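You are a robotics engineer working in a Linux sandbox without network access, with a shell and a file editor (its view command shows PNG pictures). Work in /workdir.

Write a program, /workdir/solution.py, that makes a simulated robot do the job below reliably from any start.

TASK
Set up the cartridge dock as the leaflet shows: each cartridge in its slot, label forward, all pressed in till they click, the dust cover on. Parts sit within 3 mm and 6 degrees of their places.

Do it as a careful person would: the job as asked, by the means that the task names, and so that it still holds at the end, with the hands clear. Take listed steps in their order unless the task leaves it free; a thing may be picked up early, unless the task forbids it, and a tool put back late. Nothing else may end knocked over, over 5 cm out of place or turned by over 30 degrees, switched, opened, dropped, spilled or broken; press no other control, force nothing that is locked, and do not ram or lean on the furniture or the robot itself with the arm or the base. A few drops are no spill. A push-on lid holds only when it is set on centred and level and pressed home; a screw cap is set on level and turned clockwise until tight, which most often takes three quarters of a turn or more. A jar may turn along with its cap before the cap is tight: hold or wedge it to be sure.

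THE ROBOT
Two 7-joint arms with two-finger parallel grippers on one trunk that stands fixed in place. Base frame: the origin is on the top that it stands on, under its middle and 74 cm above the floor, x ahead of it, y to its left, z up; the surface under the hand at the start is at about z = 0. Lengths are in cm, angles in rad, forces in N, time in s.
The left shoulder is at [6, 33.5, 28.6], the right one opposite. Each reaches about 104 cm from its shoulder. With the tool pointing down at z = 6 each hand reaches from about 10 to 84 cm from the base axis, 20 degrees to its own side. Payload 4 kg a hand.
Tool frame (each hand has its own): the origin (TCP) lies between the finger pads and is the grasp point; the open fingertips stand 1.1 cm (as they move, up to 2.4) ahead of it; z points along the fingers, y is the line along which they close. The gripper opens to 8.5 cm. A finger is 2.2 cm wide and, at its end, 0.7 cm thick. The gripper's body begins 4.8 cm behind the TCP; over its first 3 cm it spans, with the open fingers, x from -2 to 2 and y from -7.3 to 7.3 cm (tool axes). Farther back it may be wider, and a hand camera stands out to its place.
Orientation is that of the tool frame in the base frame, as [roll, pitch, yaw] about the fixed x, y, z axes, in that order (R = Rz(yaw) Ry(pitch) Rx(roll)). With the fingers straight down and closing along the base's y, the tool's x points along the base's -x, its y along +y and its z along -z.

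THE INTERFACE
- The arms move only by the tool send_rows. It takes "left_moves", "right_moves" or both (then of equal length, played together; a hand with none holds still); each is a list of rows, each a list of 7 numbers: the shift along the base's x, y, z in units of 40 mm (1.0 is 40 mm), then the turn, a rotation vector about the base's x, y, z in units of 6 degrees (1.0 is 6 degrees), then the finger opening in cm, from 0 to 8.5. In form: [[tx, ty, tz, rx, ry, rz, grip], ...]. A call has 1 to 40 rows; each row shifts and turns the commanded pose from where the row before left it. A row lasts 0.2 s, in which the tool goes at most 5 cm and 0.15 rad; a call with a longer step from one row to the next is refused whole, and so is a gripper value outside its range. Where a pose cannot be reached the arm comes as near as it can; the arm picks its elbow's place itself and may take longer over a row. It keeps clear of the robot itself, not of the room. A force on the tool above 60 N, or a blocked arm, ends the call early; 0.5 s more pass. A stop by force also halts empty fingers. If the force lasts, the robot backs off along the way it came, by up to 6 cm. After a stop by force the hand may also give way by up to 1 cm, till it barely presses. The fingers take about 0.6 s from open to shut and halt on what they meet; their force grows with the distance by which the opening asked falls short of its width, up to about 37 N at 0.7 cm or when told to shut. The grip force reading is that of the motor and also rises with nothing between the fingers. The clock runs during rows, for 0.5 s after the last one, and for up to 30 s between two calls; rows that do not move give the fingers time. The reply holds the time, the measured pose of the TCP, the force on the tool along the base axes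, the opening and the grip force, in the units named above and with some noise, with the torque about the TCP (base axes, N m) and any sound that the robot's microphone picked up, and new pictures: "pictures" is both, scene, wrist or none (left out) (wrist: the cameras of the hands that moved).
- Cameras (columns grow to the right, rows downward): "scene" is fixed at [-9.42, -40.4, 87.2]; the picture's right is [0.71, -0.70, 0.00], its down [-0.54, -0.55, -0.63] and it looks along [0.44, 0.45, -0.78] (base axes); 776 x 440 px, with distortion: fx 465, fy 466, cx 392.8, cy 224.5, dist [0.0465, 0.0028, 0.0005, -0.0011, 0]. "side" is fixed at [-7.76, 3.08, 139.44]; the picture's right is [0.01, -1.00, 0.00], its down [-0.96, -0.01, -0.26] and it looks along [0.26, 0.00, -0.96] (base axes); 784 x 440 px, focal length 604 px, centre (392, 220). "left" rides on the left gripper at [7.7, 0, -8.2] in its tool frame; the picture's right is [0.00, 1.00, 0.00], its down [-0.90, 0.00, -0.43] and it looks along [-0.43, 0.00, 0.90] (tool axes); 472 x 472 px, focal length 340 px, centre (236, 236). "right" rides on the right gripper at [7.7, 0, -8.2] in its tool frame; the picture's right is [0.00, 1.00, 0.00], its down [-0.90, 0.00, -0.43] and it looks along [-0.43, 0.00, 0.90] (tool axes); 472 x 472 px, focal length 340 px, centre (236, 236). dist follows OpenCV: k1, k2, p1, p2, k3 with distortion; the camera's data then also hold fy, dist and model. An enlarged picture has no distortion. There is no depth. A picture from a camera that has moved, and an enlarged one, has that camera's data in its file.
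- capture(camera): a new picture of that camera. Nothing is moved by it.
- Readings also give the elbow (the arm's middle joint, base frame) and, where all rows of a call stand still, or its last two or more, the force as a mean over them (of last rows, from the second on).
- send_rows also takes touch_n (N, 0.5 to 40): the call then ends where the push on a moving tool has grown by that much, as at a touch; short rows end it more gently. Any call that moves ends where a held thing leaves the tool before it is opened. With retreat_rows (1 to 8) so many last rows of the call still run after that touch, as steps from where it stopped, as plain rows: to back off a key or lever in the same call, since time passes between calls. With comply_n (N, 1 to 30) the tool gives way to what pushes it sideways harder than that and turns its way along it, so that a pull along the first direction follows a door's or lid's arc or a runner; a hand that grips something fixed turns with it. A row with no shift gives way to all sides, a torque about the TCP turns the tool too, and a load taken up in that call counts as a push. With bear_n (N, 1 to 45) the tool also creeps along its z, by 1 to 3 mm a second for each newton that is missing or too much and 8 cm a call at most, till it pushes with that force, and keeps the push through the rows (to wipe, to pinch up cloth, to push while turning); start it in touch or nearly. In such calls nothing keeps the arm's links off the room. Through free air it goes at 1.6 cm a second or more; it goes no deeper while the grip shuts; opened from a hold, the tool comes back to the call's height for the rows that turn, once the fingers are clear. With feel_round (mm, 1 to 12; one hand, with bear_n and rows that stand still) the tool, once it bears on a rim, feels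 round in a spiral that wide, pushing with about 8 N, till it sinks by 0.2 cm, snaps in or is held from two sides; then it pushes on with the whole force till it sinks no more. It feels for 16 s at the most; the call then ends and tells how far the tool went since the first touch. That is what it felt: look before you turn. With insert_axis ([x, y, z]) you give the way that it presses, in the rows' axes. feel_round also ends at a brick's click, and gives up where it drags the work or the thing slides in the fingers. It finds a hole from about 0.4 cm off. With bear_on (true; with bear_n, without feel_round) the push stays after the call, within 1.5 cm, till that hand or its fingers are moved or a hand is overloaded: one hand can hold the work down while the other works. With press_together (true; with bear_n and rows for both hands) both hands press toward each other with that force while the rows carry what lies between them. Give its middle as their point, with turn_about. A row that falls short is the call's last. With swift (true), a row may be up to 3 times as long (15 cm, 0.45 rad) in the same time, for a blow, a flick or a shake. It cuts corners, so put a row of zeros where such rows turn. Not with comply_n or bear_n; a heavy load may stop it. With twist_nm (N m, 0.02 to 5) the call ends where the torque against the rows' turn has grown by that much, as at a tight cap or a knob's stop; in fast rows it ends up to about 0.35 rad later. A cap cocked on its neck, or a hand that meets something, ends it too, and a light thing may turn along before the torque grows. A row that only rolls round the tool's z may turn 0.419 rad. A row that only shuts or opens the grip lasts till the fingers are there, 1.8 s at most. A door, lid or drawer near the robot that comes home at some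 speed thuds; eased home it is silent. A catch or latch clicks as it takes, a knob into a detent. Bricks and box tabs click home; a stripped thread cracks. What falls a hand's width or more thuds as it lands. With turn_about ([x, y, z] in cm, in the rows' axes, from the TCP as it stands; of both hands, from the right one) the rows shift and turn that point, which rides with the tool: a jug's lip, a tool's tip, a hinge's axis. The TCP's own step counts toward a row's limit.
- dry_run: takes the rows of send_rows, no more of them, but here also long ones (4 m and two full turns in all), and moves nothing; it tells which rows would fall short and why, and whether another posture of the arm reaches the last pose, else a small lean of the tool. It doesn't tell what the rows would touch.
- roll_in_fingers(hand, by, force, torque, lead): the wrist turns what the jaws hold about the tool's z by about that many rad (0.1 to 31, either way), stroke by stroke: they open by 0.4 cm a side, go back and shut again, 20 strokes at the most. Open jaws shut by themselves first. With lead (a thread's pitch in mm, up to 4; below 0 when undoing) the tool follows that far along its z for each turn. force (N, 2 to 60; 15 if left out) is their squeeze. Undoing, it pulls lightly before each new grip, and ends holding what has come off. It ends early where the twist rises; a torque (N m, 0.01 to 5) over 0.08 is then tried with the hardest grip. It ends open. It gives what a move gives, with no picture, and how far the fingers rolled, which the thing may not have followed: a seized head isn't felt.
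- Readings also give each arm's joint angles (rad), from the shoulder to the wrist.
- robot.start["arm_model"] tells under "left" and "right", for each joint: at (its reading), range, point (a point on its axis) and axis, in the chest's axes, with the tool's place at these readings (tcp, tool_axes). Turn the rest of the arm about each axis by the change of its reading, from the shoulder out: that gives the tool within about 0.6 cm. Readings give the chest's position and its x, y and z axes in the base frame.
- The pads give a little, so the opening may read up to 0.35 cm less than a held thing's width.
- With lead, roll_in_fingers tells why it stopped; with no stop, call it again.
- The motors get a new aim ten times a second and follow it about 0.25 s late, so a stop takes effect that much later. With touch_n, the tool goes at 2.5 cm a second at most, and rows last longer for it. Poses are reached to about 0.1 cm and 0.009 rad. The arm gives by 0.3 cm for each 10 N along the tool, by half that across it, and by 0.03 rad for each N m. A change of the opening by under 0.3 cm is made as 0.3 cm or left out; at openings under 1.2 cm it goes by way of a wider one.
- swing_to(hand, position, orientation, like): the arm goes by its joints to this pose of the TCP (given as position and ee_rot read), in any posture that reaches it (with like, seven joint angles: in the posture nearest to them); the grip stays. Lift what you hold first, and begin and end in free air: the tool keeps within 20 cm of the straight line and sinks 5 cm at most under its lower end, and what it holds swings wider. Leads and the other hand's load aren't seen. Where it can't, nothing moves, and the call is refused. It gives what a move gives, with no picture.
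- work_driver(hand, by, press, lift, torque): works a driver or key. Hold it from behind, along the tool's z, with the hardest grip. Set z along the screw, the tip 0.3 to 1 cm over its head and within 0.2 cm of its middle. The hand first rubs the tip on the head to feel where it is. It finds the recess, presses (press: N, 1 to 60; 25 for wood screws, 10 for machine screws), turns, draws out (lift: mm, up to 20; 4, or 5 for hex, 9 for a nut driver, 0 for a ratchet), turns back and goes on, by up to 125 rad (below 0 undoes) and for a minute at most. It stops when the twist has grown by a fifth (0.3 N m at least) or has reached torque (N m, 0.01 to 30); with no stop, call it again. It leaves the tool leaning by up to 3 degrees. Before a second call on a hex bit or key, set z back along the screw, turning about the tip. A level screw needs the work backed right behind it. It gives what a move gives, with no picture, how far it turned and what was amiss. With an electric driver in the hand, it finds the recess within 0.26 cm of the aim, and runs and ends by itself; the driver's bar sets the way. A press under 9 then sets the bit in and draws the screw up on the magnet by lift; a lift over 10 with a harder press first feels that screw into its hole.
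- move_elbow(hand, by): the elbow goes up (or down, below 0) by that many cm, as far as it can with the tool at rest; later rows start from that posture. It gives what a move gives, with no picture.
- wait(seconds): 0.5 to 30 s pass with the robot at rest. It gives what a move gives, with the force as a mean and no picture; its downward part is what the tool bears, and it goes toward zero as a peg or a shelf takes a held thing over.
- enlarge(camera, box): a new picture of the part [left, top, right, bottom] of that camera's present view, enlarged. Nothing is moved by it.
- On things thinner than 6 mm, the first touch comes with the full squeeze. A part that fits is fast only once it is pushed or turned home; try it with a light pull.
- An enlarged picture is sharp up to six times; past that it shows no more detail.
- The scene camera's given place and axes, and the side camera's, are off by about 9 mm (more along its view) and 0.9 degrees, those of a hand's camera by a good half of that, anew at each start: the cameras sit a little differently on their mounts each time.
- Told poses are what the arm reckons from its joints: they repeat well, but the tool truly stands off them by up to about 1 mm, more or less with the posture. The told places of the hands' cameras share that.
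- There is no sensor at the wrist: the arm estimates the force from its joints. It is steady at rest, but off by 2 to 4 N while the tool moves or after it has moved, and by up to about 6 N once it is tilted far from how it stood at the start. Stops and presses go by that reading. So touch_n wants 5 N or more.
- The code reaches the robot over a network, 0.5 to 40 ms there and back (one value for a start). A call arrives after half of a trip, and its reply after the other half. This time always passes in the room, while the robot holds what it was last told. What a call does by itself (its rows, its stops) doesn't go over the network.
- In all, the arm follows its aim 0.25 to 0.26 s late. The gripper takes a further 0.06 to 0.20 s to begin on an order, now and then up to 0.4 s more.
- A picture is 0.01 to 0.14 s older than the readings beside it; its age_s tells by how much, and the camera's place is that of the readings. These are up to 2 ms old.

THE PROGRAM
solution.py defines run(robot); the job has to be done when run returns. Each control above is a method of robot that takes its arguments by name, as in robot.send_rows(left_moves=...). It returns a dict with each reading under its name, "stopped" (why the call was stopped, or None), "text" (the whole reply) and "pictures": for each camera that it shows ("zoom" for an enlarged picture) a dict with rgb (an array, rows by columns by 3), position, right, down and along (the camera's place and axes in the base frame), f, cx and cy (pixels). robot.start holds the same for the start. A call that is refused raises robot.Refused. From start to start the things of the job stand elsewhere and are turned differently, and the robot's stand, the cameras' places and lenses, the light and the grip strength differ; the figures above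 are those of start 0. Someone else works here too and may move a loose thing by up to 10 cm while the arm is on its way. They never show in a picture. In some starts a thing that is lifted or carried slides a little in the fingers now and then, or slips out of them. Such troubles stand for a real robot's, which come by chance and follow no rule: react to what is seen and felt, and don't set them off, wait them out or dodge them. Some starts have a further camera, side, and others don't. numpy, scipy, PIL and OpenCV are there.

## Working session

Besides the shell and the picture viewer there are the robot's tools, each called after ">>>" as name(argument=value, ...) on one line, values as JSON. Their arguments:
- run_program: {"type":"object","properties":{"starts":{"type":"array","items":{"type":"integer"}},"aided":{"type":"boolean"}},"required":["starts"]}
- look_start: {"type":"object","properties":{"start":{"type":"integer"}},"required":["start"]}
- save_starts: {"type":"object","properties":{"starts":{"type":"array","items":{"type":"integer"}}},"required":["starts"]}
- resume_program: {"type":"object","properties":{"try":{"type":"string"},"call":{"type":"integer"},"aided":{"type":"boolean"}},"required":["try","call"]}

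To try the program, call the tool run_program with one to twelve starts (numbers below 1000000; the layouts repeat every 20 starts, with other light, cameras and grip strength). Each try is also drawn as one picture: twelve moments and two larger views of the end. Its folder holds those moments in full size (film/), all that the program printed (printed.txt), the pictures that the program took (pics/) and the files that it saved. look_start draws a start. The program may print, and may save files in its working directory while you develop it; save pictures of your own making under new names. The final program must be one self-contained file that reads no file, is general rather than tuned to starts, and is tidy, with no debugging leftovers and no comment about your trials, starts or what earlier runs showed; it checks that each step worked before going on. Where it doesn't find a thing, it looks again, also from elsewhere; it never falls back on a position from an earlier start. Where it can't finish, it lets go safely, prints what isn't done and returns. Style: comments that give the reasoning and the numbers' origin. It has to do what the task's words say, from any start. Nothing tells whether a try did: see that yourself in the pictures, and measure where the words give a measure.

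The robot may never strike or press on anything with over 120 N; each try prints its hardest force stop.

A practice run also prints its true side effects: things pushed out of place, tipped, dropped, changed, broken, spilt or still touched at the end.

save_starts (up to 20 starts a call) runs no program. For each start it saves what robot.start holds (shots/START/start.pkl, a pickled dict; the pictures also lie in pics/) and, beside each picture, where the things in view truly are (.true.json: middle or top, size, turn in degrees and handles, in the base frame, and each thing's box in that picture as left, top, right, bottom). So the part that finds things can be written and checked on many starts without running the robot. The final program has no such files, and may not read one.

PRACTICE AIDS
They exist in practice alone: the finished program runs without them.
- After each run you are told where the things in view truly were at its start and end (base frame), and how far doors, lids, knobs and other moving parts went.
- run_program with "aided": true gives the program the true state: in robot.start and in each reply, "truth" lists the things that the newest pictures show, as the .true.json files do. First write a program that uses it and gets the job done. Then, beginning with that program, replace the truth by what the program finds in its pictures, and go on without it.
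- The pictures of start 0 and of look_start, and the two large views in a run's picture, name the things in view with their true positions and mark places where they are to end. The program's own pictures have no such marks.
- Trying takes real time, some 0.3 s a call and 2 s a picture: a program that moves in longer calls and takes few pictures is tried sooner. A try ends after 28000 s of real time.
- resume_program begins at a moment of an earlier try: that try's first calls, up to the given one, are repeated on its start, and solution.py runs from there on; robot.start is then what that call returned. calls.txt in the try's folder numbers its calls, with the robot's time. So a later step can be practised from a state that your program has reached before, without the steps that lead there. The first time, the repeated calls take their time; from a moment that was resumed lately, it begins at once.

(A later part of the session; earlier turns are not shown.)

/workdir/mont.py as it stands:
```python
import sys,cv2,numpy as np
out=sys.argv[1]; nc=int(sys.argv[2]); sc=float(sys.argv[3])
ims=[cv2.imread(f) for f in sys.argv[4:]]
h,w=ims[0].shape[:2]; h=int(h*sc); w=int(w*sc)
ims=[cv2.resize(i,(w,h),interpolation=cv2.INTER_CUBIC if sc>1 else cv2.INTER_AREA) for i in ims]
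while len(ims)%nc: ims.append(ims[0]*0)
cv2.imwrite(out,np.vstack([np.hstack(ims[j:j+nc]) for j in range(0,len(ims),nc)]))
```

View /workdir/runs/003_start0/film.png

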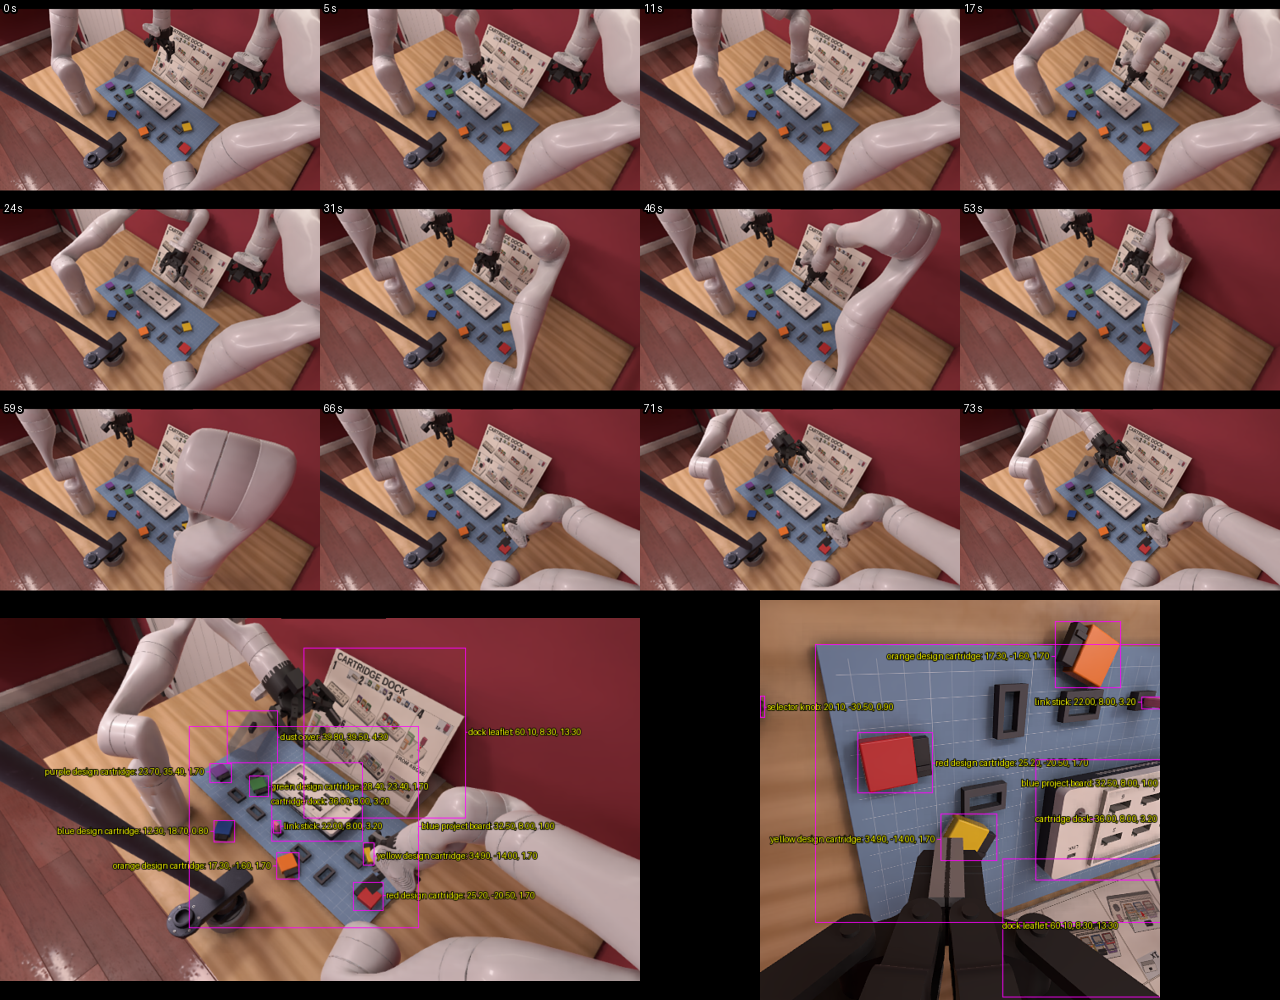

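View /workdir/tmp/b.png

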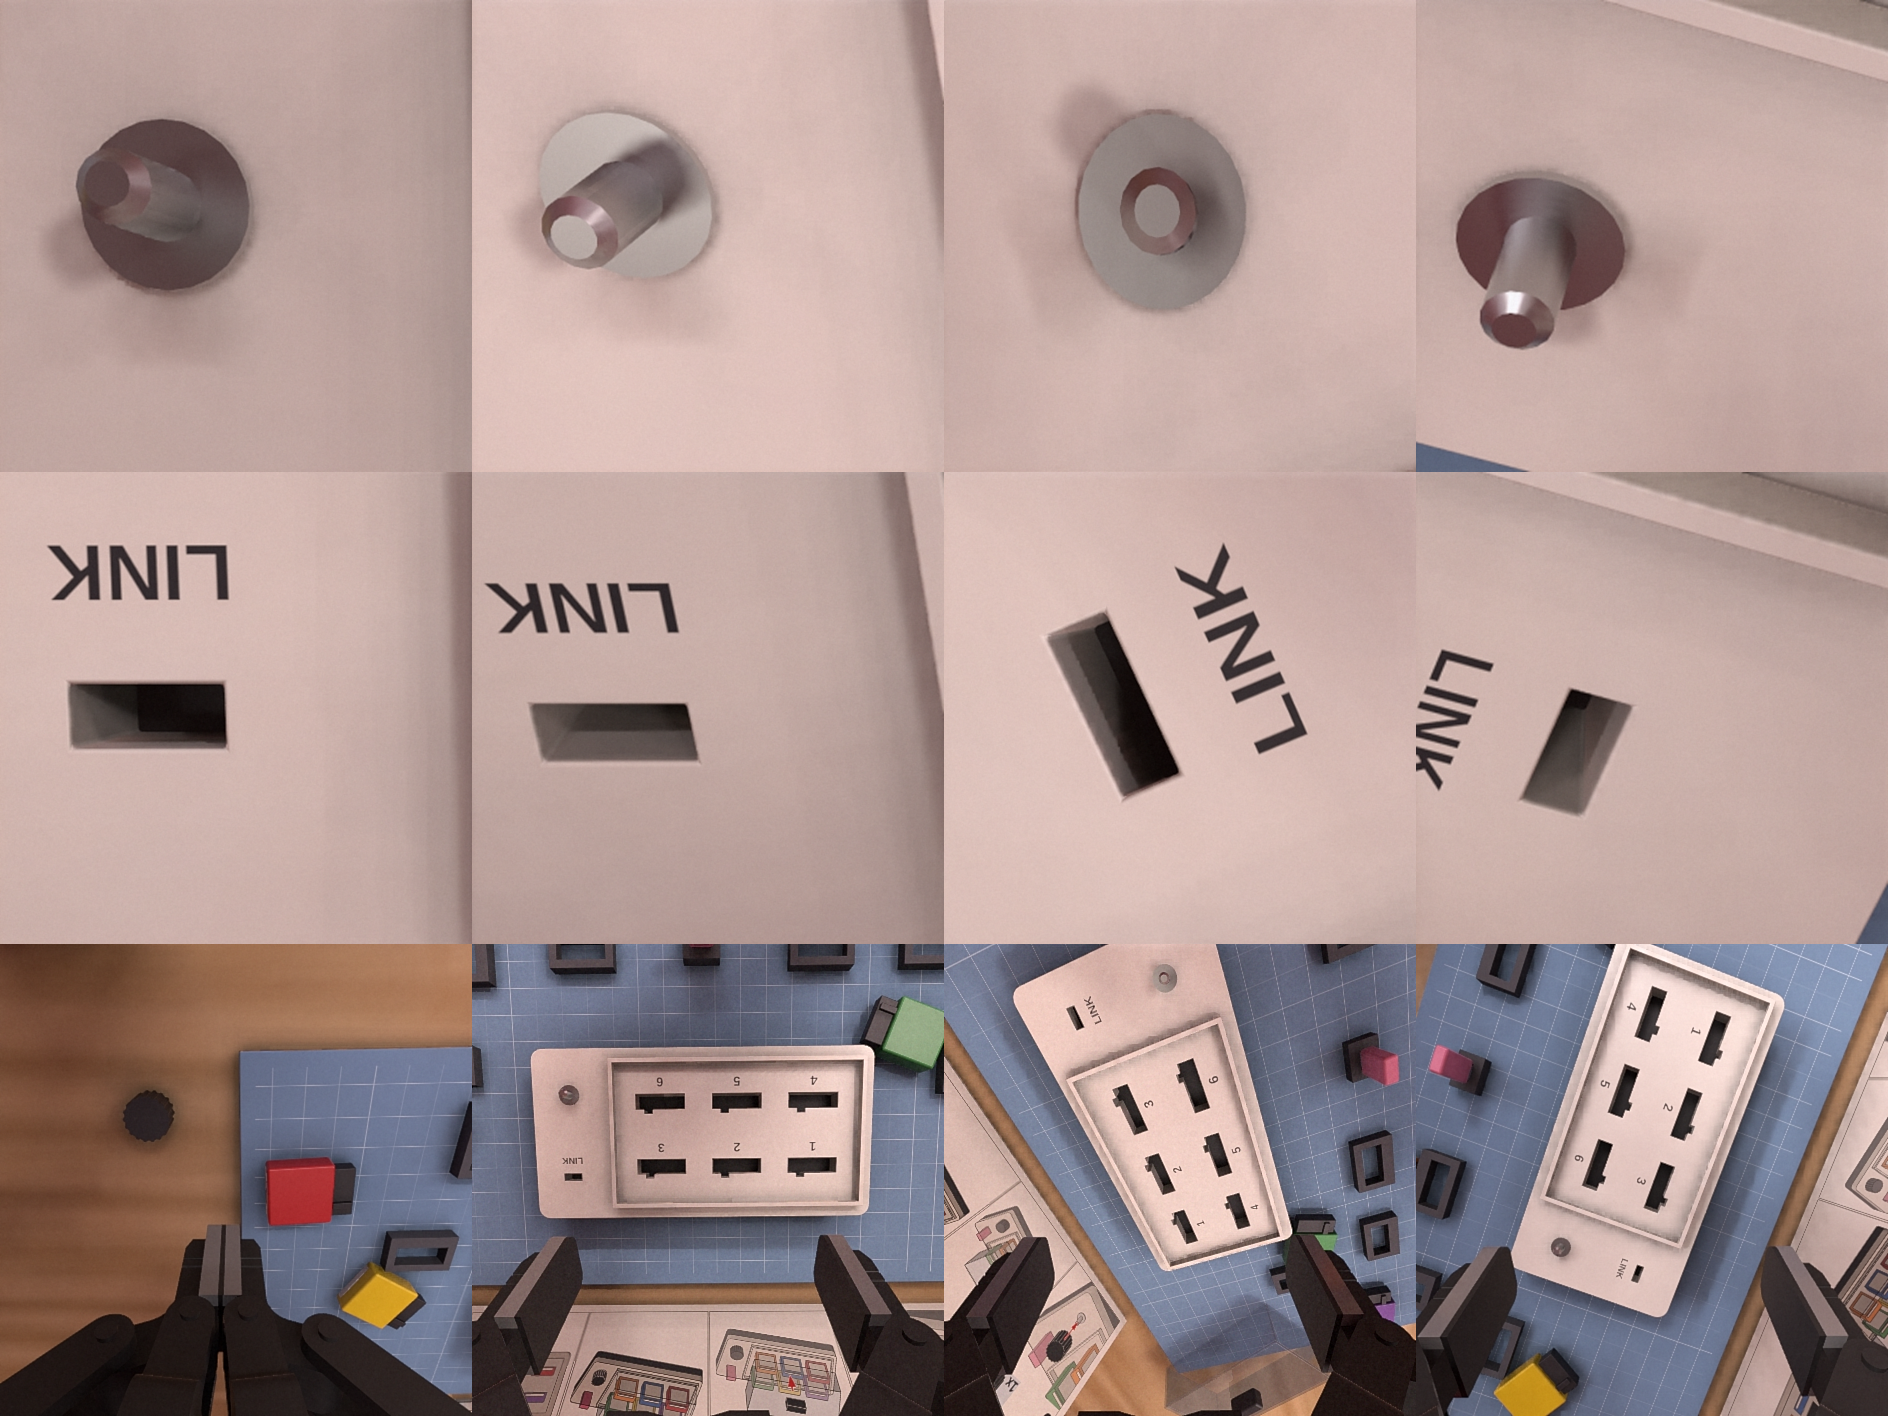

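```bash
cd /workdir; cat > dev.py <<'EOF'
import pickle,json,glob,cv2,numpy as np
from scipy.spatial.transform import Rotation as Rot
np.set_printoptions(precision=3,suppress=True,linewidth=170)
def load(s): return pickle.load(open(f'shots/{s}/start.pkl','rb'))
def truth(s):
    T={}
    for f in glob.glob(f'shots/{s}/pics/*.true.json'):
        for t in json.load(open(f))['things']: T[t['name'].replace(' design cartridge','')]=t
    return T
def ray(p,uv):
    K=np.array([[p['f'],0,p['cx']],[0,p.get('fy',p['f']),p['cy']],[0,0,1]])
    x=cv2.undistortPoints(np.array([[uv]],float),K,np.array(p.get('dist',np.zeros(5)),float))[0,0]
    return x[0]*p['right']+x[1]*p['down']+p['along']
def hit(p,uv,val,ax=2):
    d=ray(p,uv); return p['position']+d*(val-p['position'][ax])/d[ax]
def fk(m,q):
    R=np.eye(3); t=np.zeros(3); P=[]
    for a,pt,q0,qi in zip(m['axis'],m['point'],m['at'],q):
        pt=np.array(pt); P.append(R@pt+t)
        r=Rot.from_rotvec(np.array(a)/np.linalg.norm(a)*(qi-q0)).as_matrix()
        t=R@(pt-r@pt)+t; R=R@r
    P.append(R@np.array(m['tcp'])+t)
    return np.array(P)+[0,0,28.59],R@np.array(m['tool_axes']).T
EOF
python3 -c "
from dev import *
d=load(0); m=d['arm_model']
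for h in m: 
    P,R=fk(m[h],np.zeros(7)); print(P,R)
    for i in range(7):
        q=np.zeros(7); q[i]=0.1; print(Rot.from_matrix(fk(m[h],q)[1]@R.T).as_rotvec()*10)
print(fk(m['left'],[0.079, 1.133, -0.899, 1.014, 0.314, 1.798, 2.321])[0])
print(fk(m['right'],[0.51, 1.328, -0.719, 0.332, 0.19, 2.047, 2.265])[0])
print(fk(m['right'],[-1.306, 0.618, -1.784, 2.461, 0.414, 0.658, 2.353])[0])
for s in (1,2,3,5): cv2.imwrite(f'tmp/s{s}.png',load(s)['pictures']['scene']['rgb'][:,:,::-1])
"; python3 mont.py tmp/a.png 2 1.25 tmp/s{1,2,3,5}.png; python3 mont.py tmp/b.png 2 1.25 shots/{7,10,13,19}/pics/000_scene.png
```

```text
[[  6.     33.     15.76 ]
 [  6.001  33.541  28.59 ]
 [  6.     34.17   49.626]
 [  6.003  33.537  70.666]
 [  5.999  32.901  91.508]
 [  6.     32.884 102.1  ]
 [  5.997  32.863 118.84 ]
 [  5.996  32.862 133.05 ]] [[-1. -0.  0.]
 [ 0. -1.  0.]
 [ 0.  0.  1.]]
[ 0. -0. -1.]
[ 0.  1. -0.]
[ 0. -0.  1.]
[ 0.  1. -0.]
[-0.  0.  1.]
[-0.  1. -0.]
[0. 0. 1.]
[[  6.    -33.     15.76 ]
 [  5.999 -33.535  28.59 ]
 [  5.997 -34.175  49.625]
 [  5.996 -33.539  70.673]
 [  5.996 -32.902  91.515]
 [  5.994 -32.884 102.109]
 [  5.994 -32.869 118.859]
 [  5.993 -32.875 133.059]] [[-1. -0. -0.]
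 [ 0. -1.  0.]
 [-0.  0.  1.]]
[-0. -0.  1.]
[0. 1. 0.]
[-0. -0. -1.]
[-0.  1.  0.]
[ 0.  0. -1.]
[ 0.  1. -0.]
[ 0. -0. -1.]
[[ 6.    33.    15.76 ]
 [ 6.044 33.539 28.59 ]
 [25.085 32.662 37.509]
 [43.842 30.779 46.875]
 [57.107 15.44  42.024]
 [63.961  7.825 39.335]
 [53.18   7.883 26.529]
 [44.037  7.949 15.652]]
[[  6.    -33.     15.76 ]
 [  6.26  -33.468  28.59 ]
 [ 24.392 -24.059  33.649]
 [ 41.901 -13.718  39.116]
 [ 57.161   0.492  39.299]
 [ 65.071   7.539  39.195]
 [ 54.446   7.727  26.248]
 [ 45.446   7.884  15.265]]
[[  6.    -33.     15.76 ]
 [  5.483 -33.139  28.59 ]
 [  8.055 -45.068  45.736]
 [ 10.983 -56.385  63.25 ]
 [ 20.043 -41.334  52.016]
 [ 24.771 -33.902  46.13 ]
 [ 24.949 -27.329  30.724]
 [ 25.109 -21.759  17.663]]
```

View /workdir/tmp/a.png

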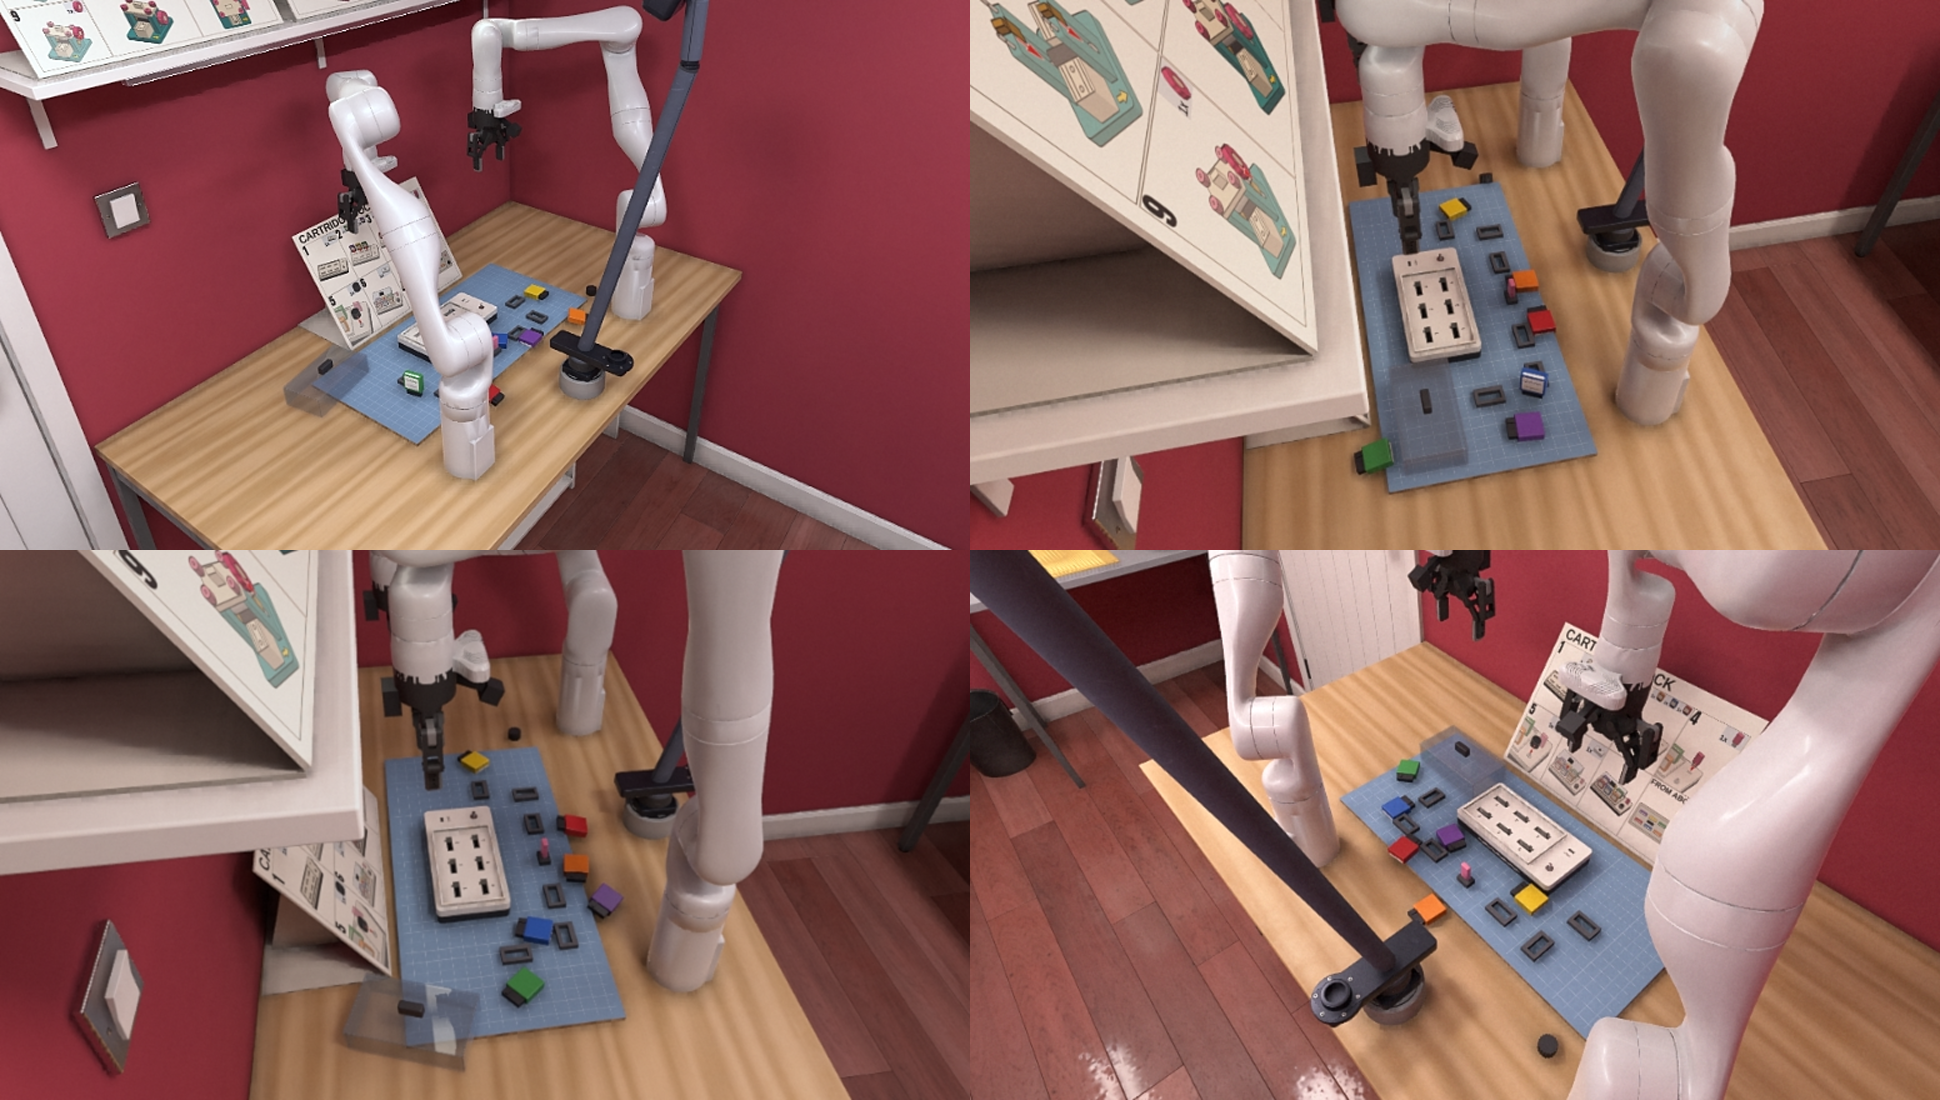

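View /workdir/tmp/b.png

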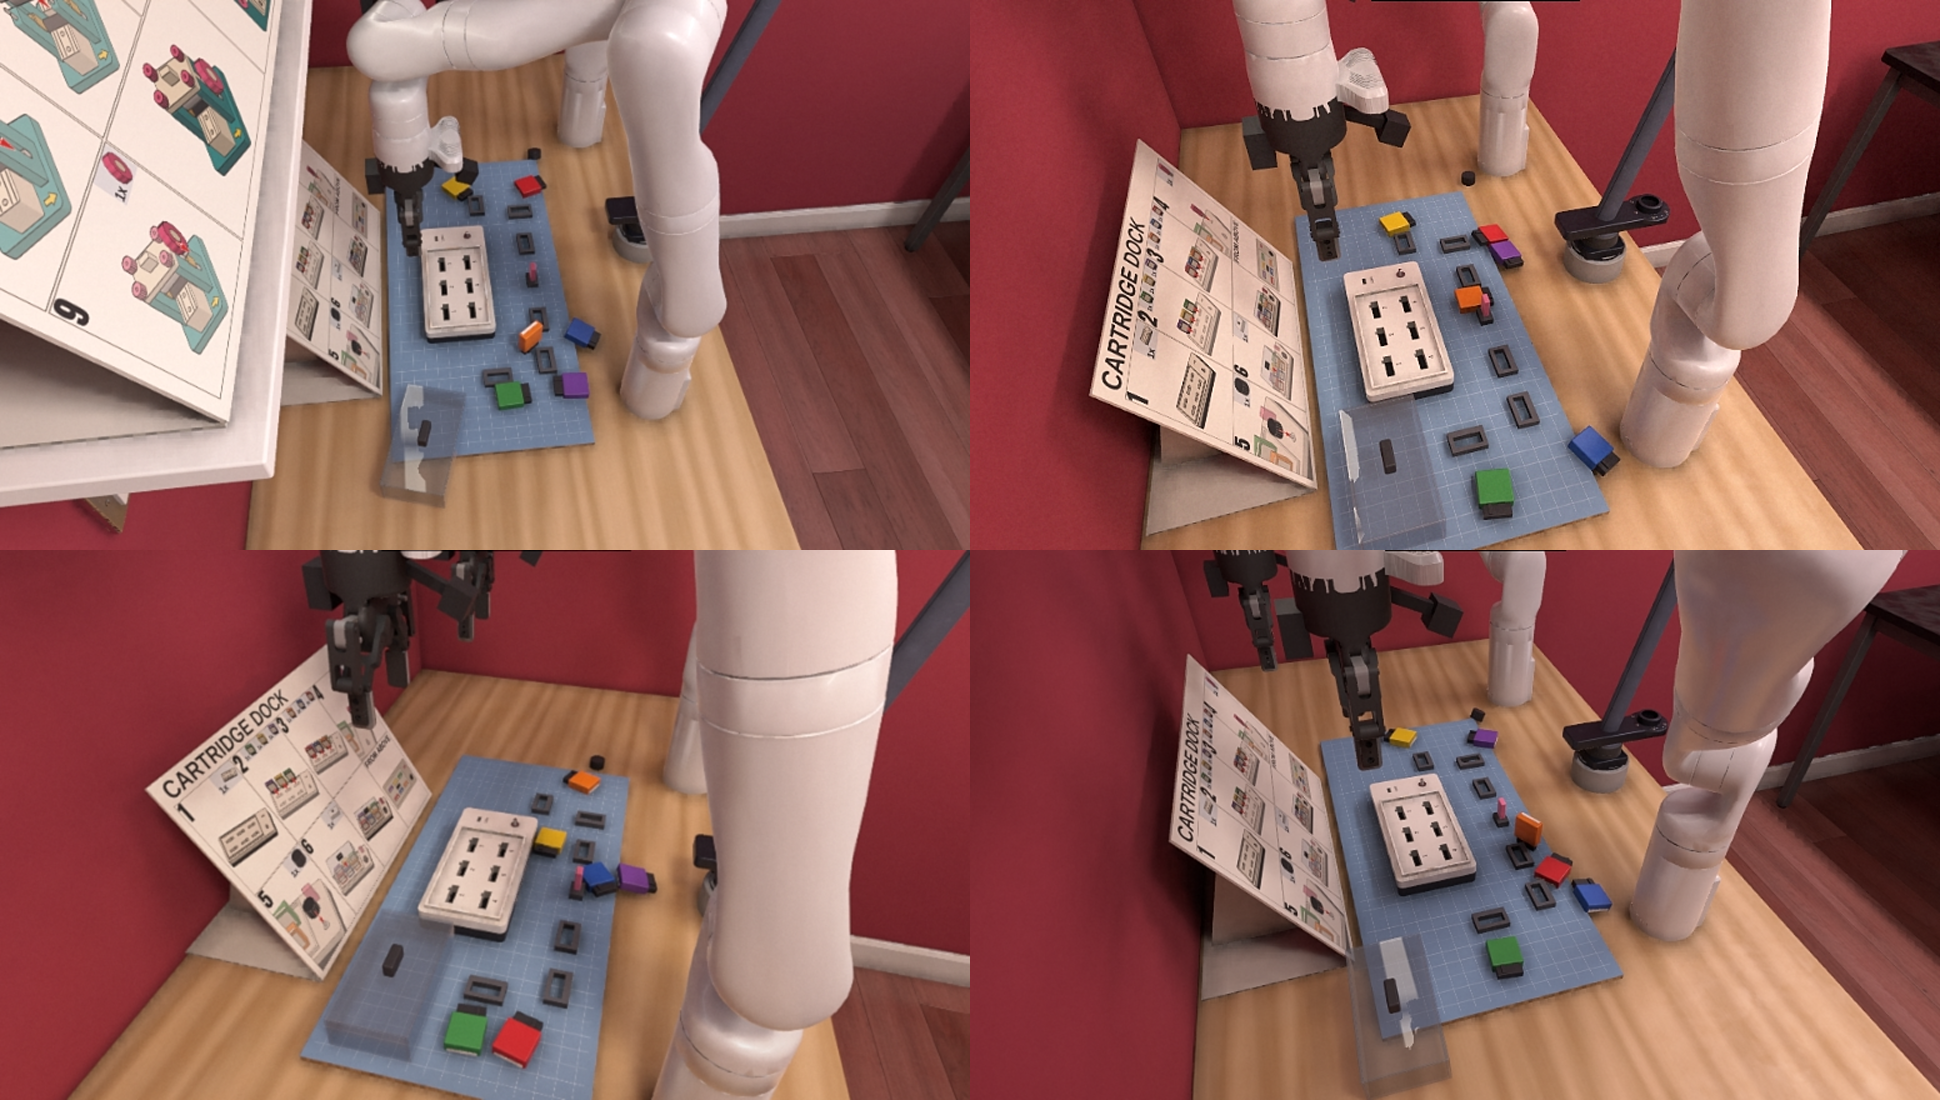

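```bash
cd /workdir; python3 -c "
from dev import *
def tri(L):
    A=np.zeros((3,3));b=np.zeros(3)
    for p,uv in L:
        d=ray(p,uv); d/=np.linalg.norm(d); M=np.eye(3)-np.outer(d,d); A+=M; b+=M@p['position']
    return np.linalg.solve(A,b)
S=lambda s:load(s)['pictures']['scene']
k=1/1.25
print('shelf top',tri([(S(2),(398*k,392*k)),(S(3),(362*k,255*k)),(S(7),(268*k,463*k))]))
print('shelf bot',tri([(S(2),(396*k,415*k)),(S(3),(362*k,288*k)),(S(7),(274*k,474*k))]))
for uv in[(511,201),(741,270),(95,447)]: print(hit(S(1),np.array(uv)*k,0))
print('13',hit(S(13),(421*k,120*k),0))
print('10',hit(S(10),(211*k,128*k),0),hit(S(10),(560*k,95*k),0))
p=load(0)['pictures']['side']
for uv in[(100,58),(648,66),(685,386),(52,378)]: print(hit(p,uv,0))
for s in (4,16):
  cv2.imwrite(f'tmp/s{s}.png',load(s)['pictures']['scene']['rgb'][:,:,::-1])
print('pole')
print(tri([(S(10),((1610-970)*k,215*k)),(S(19),((1612-970)*k,(733-550)*k)),(S(5),((1385-970)*k,(963-550)*k))]))
print('bracket front',tri([(S(10),((1557-970)*k,215*k)),(S(19),((1566-970)*k,(733-550)*k)),(S(5),((1425-970)*k,(930-550)*k))]))
for uv in [(690,66),(697,5),(586,345)]: print(hit(S(1),np.array(uv)*k,0,1))
print('pole left', [hit(S(19),np.array(uv)*k,0,1) for uv in [(1680-970,595-550),(1612-970,733-550)]])
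"
python3 mont.py tmp/b.png 4 1 runs/003_start0/{calA_left0,calB_left0,calA_left1,calB_left1,calA_left3,calB_left3,calA_right5,calB_left5}.png
```

```text
shelf top [47.247 75.594 76.394]
shelf bot [47.513 75.099 74.07 ]
[ 68.425 -68.111   0.   ]
[ -9.261 -71.385   0.   ]
[66.325 74.115  0.   ]
13 [ 68.168 -63.41    0.   ]
10 [ 71.097 -60.356   0.   ] [ -7.455 -55.404   0.   ]
[72.862 79.413  0.   ]
[ 72.241 -61.802   0.   ]
[ -7.102 -62.106   0.   ]
[-7.059 78.982  0.   ]
pole
[-1.045 -0.327  9.374]
bracket front [ 7.125 -1.064 10.364]
[-15.841   0.     73.493]
[-15.539   0.     82.597]
[-1.464  0.    12.131]
pole left [array([-8.644,  0.   , 33.406]), array([-1.647,  0.   , 10.441])]
```

View /workdir/tmp/b.png

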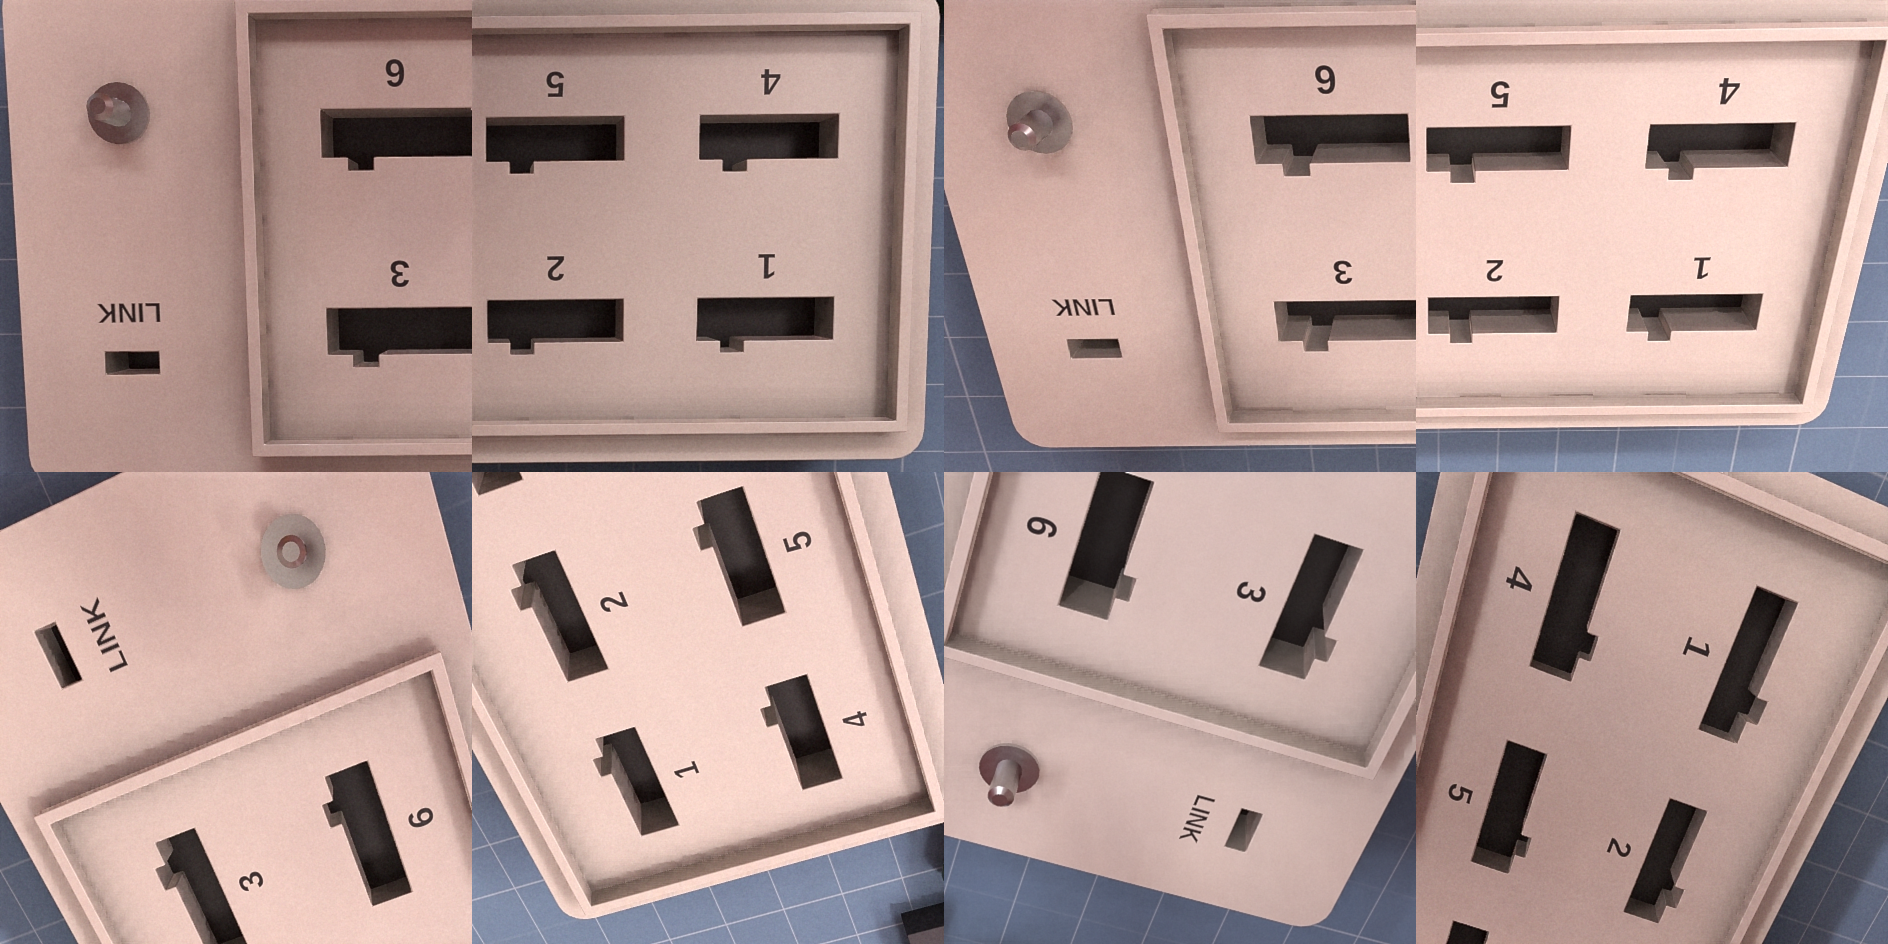

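```bash
cd /workdir; cat > meas.py <<'EOF'
from dev import *
from scipy.optimize import least_squares
from scipy.ndimage import map_coordinates
def cam(p,d):
    R=np.array([p['right'],p['down'],p['along']]).T
    R=Rot.from_matrix(R).as_matrix()
    return p['position']+R@d[:3], R@Rot.from_rotvec(d[3:6]/30).as_matrix()
def proj(p,d,X):
    c,R=cam(p,d); Y=(X-c)@R
    return Y[...,:2]/Y[...,2:]*p['f']+[p['cx']-0.5,p['cy']-0.5]
def rect(cx,cy,a,b,z,sk=None):
    P=[(cx-a/2,cy-b/2,z),(cx+a/2,cy-b/2,z),(cx+a/2,cy+b/2,z),(cx-a/2,cy+b/2,z)]
    return [(P[i],P[(i+1)%4]) for i in range(4)]
def search(p,d,segs,ts,w,img,pol):
    # returns normal, matched points, ok
    A=segs[:,0,None]*(1-ts[:,None])+segs[:,1,None]*ts[:,None]
    u=proj(p,d,A); e=proj(p,d,segs[:,1])-proj(p,d,segs[:,0]); e/=np.linalg.norm(e,axis=1)[:,None]
    n=np.stack([e[:,1],-e[:,0]],-1)[:,None]+0*u
    s=np.arange(-w-1,w+1.01,0.5)
    q=u[:,:,None]+n[:,:,None]*s[:,None]
    v=map_coordinates(img,[q[...,1],q[...,0]],order=1,mode='nearest')
    g=(v[...,2:]-v[...,:-2]); g=np.where(pol[:,None,None]==0,abs(g),g*pol[:,None,None]); s=s[1:-1]
    k=np.clip(g.argmax(-1),1,len(s)-2)
    G=lambda o:np.take_along_axis(g,(k+o)[...,None],-1)[...,0]
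    den=G(-1)-2*G(0)+G(1); off=s[k]+0.5*np.clip(0.5*(G(-1)-G(1))/np.minimum(den,-1e-9),-1,1)
    ok=(G(0)>0.015)&(u>w+2).all(-1)&(u<470-w).all(-1)
    return n,u+n*off[...,None],ok
EOF
cat > m1.py <<'EOF'
from meas import *
D='runs/003_start0/'
V=[pickle.load(open(f,'rb')) for f in sorted(glob.glob(D+'cal*.pkl')+glob.glob(D+'link*.pkl')) if 'left6' not in f]
# first: blob centroids for coarse calibration
from scipy import ndimage as ndi
for p in V:
    g=cv2.GaussianBlur(p['rgb'].astype('f4').mean(2),(0,0),0.7); k=int(p['f']/24*2.2)|1
    cl=cv2.morphologyEx(g,cv2.MORPH_CLOSE,np.ones((k,k)))
    p['img']=np.clip(g/cl,0.55,1); p['g']=g/255
names='x0 y0 z0 px py sa sb lx ly la lb'.split()
g0=np.array([36,10.3,4.1,2.3,5.3,1.05,3.5,39,-1.3,.55,1.3])
def model(g):
    x0,y0,z0,px,py,sa,sb,lx,ly,la,lb=g; S=[]
    for i in(-1,1):
        for j in(-1,0,1):
            r=rect(x0+i*px,y0+j*py,sa,sb,z0); a,b=np.array(r[1]); r[1]=(a+(b-a)*.42,b); S+=r
    S+=rect(lx,ly,la,lb,z0)
    return np.array(S)
ts=np.linspace(.15,.85,6)
x=np.r_[g0,np.zeros(12)]
dd=lambda x,p:x[11:17] if p['hand']=='left' else x[17:23]
# coarse: triangulate slot centroids
obs=[]
for p in V:
    if p['f']>400: continue
    m=p['img']<0.8; lab,n=ndi.label(m); ar=ndi.sum(m,lab,range(1,n+1)); c=np.array(ndi.center_of_mass(m,lab,range(1,n+1)))[:,::-1][(ar>300)&(ar<1500)]
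    for i in(-1,1):
        for j in(-1,0,1):
            u=proj(p,np.zeros(6),np.array([36+i*2.3,10.3+j*5.3,4.1])); k=np.linalg.norm(c-u,axis=1).argmin()
            if np.linalg.norm(c[k]-u)<25: obs.append((p,i,j,c[k]))
f=lambda x:np.r_[np.concatenate([proj(p,dd(x,p),np.array([x[0]+i*x[3]+.02,x[1]+j*x[4],x[2]]))-u for p,i,j,u in obs]),(x-np.r_[g0,np.zeros(12)])*.3]
x=least_squares(f,x,loss='soft_l1').x; print(x,np.std(f(x)))
for w in (.3,.2,.12,.08):
    S=model(x[:11]); M=[search(p,dd(x,p),S,ts,int(max(2,w*p['f']/24)),p['img'],-np.ones(len(S))) for p in V]
    def f(x):
        S=model(x[:11]); A=S[:,0,None]*(1-ts[:,None])+S[:,1,None]*ts[:,None]
        return [(((proj(p,dd(x,p),A)-m)*n).sum(-1)*24/p['f'])[ok] for p,(n,m,ok) in zip(V,M)]
    x=least_squares(lambda x:np.concatenate(f(x)),x,loss='soft_l1',f_scale=.03).x
    print(dict(zip(names,x.round(3).tolist())),x[11:],np.median(abs(np.concatenate(f(x)))))
print([round(float(np.median(abs(r))),3) for r in f(x)])
pickle.dump({'left':x[11:17],'right':x[17:23]},open('cal0.pkl','wb'))
# per view shift
for p,(n,m,ok) in zip(V,M):
    if p['f']>400: continue
    S=model(x[:11]); A=S[:,0,None]*(1-ts[:,None])+S[:,1,None]*ts[:,None]
    r=least_squares(lambda t:(((proj(p,dd(x,p),A+t)-m)*n).sum(-1)*24/p['f'])[ok],np.zeros(3),loss='soft_l1',f_scale=.03); print(p['hand'],r.x,np.median(abs(r.fun)))
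EOF
time python3 m1.py
```

```text
[35.987 10.943  4.249  2.883  6.777  1.05   3.5   39.    -1.3    0.55   1.3    0.311  0.821 -6.76  -0.252  0.165  0.263  0.41   0.883 -5.877  0.185  0.254 -0.012] 0.5279603214643436
{'x0': 35.928, 'y0': 11.446, 'z0': 4.391, 'px': 3.346, 'py': 7.849, 'sa': 1.634, 'sb': 4.988, 'lx': 39.505, 'ly': -2.632, 'la': 0.397, 'lb': 1.861} [  0.458   1.5   -11.713  -0.174   0.047   0.232   0.642   1.617 -10.832   0.281   0.126  -0.031] 0.016748652446447125
{'x0': 35.901, 'y0': 12.159, 'z0': 4.531, 'px': 4.002, 'py': 9.389, 'sa': 1.955, 'sb': 6.139, 'lx': 40.23, 'ly': -4.709, 'la': 0.368, 'lb': 2.255} [  0.529   2.355 -18.792  -0.206   0.059   0.243   0.758   2.504 -17.671   0.259   0.126  -0.034] 0.02098276787107914
{'x0': 35.901, 'y0': 12.183, 'z0': 4.531, 'px': 4.027, 'py': 9.444, 'sa': 1.966, 'sb': 6.175, 'lx': 40.276, 'ly': -4.832, 'la': 0.378, 'lb': 2.344} [  0.526   2.376 -19.036  -0.213   0.064   0.241   0.779   2.491 -17.918   0.227   0.113  -0.035] 0.022473358371678846
{'x0': 35.902, 'y0': 12.178, 'z0': 4.53, 'px': 4.023, 'py': 9.435, 'sa': 1.964, 'sb': 6.17, 'lx': 40.217, 'ly': -4.836, 'la': 0.393, 'lb': 2.376} [  0.517   2.378 -18.993  -0.207   0.069   0.245   0.788   2.5   -17.878   0.235   0.107  -0.038] 0.02237284849741695
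[0.017, 0.027, 0.042, 0.011, 0.031, 0.029, 0.005, 0.01, 0.066, 0.025, 0.039, 0.043, 0.009, 0.012, 0.019, 0.016, 0.015, 0.025, 0.011, 0.024, 0.021, 0.026, 0.016, 0.025, 0.016, 0.013, 0.017, 0.045, 0.03, 0.038, 0.041, 0.022, nan, nan, nan, 0.042]
left [ 0.018 -0.076  0.063] 0.0149076676300623
left [ 0.006 -0.047  0.054] 0.011076940469856751
left [-0.015 -0.084  0.095] 0.009221939969182589
left [-0.052 -0.042  0.089] 0.007367371661205048
left [ 0.053  0.032 -0.024] 0.00980009711996882
left [0.001 0.    0.105] 0.010349942197745075
right [ 0.007 -0.004 -0.026] 0.012135390201381924
right [ 0.019 -0.014 -0.097] 0.013558790082795218
right [-0.007  0.122 -0.055] 0.007200914732437161
right [-0.016  0.161 -0.095] 0.007924353946921994
right [-0.047  0.089 -0.03 ] 0.009406602336827797
right [-0.065  0.055 -0.017] 0.011757715234793324
right [ 0.062  0.005 -0.02 ] 0.010585713965983658
numpy/_core/fromnumeric.py:3860: RuntimeWarning: Mean of empty slice.
  return _methods._mean(a, axis=axis, dtype=dtype,
numpy/_core/_methods.py:144: RuntimeWarning: invalid value encountered in scalar divide
  ret = ret.dtype.type(ret / rcount)

real	0m4.250s
user	0m6.270s
sys	0m0.139s
```

```bash
cd /workdir; python3 - <<'EOF'
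s=open('m1.py').read()
s=s.replace("# first: blob","""for n in 'dock dock0 dock1 stick green leaf'.split(): V.append(dict(pickle.load(open(f'runs/002_start0/{n}.pkl','rb')),hand='left'))
V.append(dict(load(0)['pictures']['left'],hand='left'))
# first: blob""")
s=s.replace("(x-np.r_[g0,np.zeros(12)])*.3]","(x-np.r_[g0,np.zeros(12)])*3]")
s=s.replace("lambda x:np.concatenate(f(x)),x","lambda x:np.r_[np.concatenate(f(x)),x[11:]*.2],x")
open('m1.py','w').write(s)
EOF
python3 -W ignore m1.py
```

```text
[36.003 10.33   4.199  2.302  5.409  1.05   3.5   39.    -1.3    0.55   1.3    0.182  0.309 -0.534  0.064  0.258  0.302  0.345  0.027  0.138  0.097  0.216 -0.016] 0.5814775676191276
{'x0': 35.977, 'y0': 10.348, 'z0': 4.277, 'px': 2.307, 'py': 5.403, 'sa': 1.128, 'sb': 3.541, 'lx': 38.978, 'ly': -1.485, 'la': 0.564, 'lb': 1.313} [ 0.268  0.23  -0.617 -0.024  0.137  0.292  0.538 -0.015 -0.086  0.04  -0.034 -0.041] 0.028668881133266634
{'x0': 35.977, 'y0': 10.346, 'z0': 4.279, 'px': 2.307, 'py': 5.404, 'sa': 1.128, 'sb': 3.541, 'lx': 38.979, 'ly': -1.488, 'la': 0.566, 'lb': 1.313} [ 0.283  0.229 -0.62  -0.027  0.119  0.288  0.547 -0.015 -0.091  0.039 -0.047 -0.043] 0.02976874765081599
{'x0': 35.977, 'y0': 10.346, 'z0': 4.278, 'px': 2.307, 'py': 5.404, 'sa': 1.128, 'sb': 3.541, 'lx': 38.979, 'ly': -1.488, 'la': 0.566, 'lb': 1.313} [ 0.281  0.23  -0.619 -0.026  0.122  0.288  0.547 -0.015 -0.09   0.039 -0.047 -0.045] 0.02964327985152152
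{'x0': 35.977, 'y0': 10.345, 'z0': 4.278, 'px': 2.307, 'py': 5.404, 'sa': 1.128, 'sb': 3.541, 'lx': 38.979, 'ly': -1.489, 'la': 0.566, 'lb': 1.312} [ 0.281  0.23  -0.619 -0.026  0.122  0.288  0.548 -0.015 -0.09   0.038 -0.048 -0.044] 0.02947382070826024
[0.012, 0.008, 0.021, 0.04, 0.034, 0.046, 0.014, 0.021, 0.01, 0.025, 0.052, 0.057, 0.027, 0.01, 0.009, 0.015, 0.02, 0.028, 0.05, 0.02, 0.02, 0.025, 0.027, 0.031, 0.043, 0.024, 0.02, 0.053, 0.045, 0.06, 0.058, 0.043, 0.005, 0.028, 0.032, 0.038, 0.035, 0.053, 0.019, 0.017, 0.028, 0.07, 0.011]
left [-0.008 -0.014  0.036] 0.01679829062982708
left [-0.011 -0.034  0.014] 0.011318050826346111
left [-0.013 -0.046  0.033] 0.00884460023990467
left [ 0.008 -0.047  0.001] 0.011367527999015522
left [ 0.032 -0.03   0.047] 0.00949663104147625
left [ 0.018 -0.054  0.052] 0.00828757491180341
right [-0.007  0.034  0.044] 0.013198081305024263
right [-0.044 -0.004  0.044] 0.012336014750373641
right [0.007 0.102 0.013] 0.006900741622037604
right [0.028 0.051 0.018] 0.011882624103147502
right [-0.06   0.052  0.027] 0.010275532520274196
right [-0.058  0.081  0.062] 0.016515918816298984
right [0.052 0.07  0.06 ] 0.013552081451742979
left [-0.008  0.056 -0.032] 0.015146277516905489
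left [ 0.081 -0.014 -0.06 ] 0.013075764765771877
left [ 0.075 -0.057 -0.076] 0.019903340124688026
left [ 0.039 -0.092  0.073] 0.01601421061440916
left [-0.006 -0.014 -0.037] 0.010062888834324067
```

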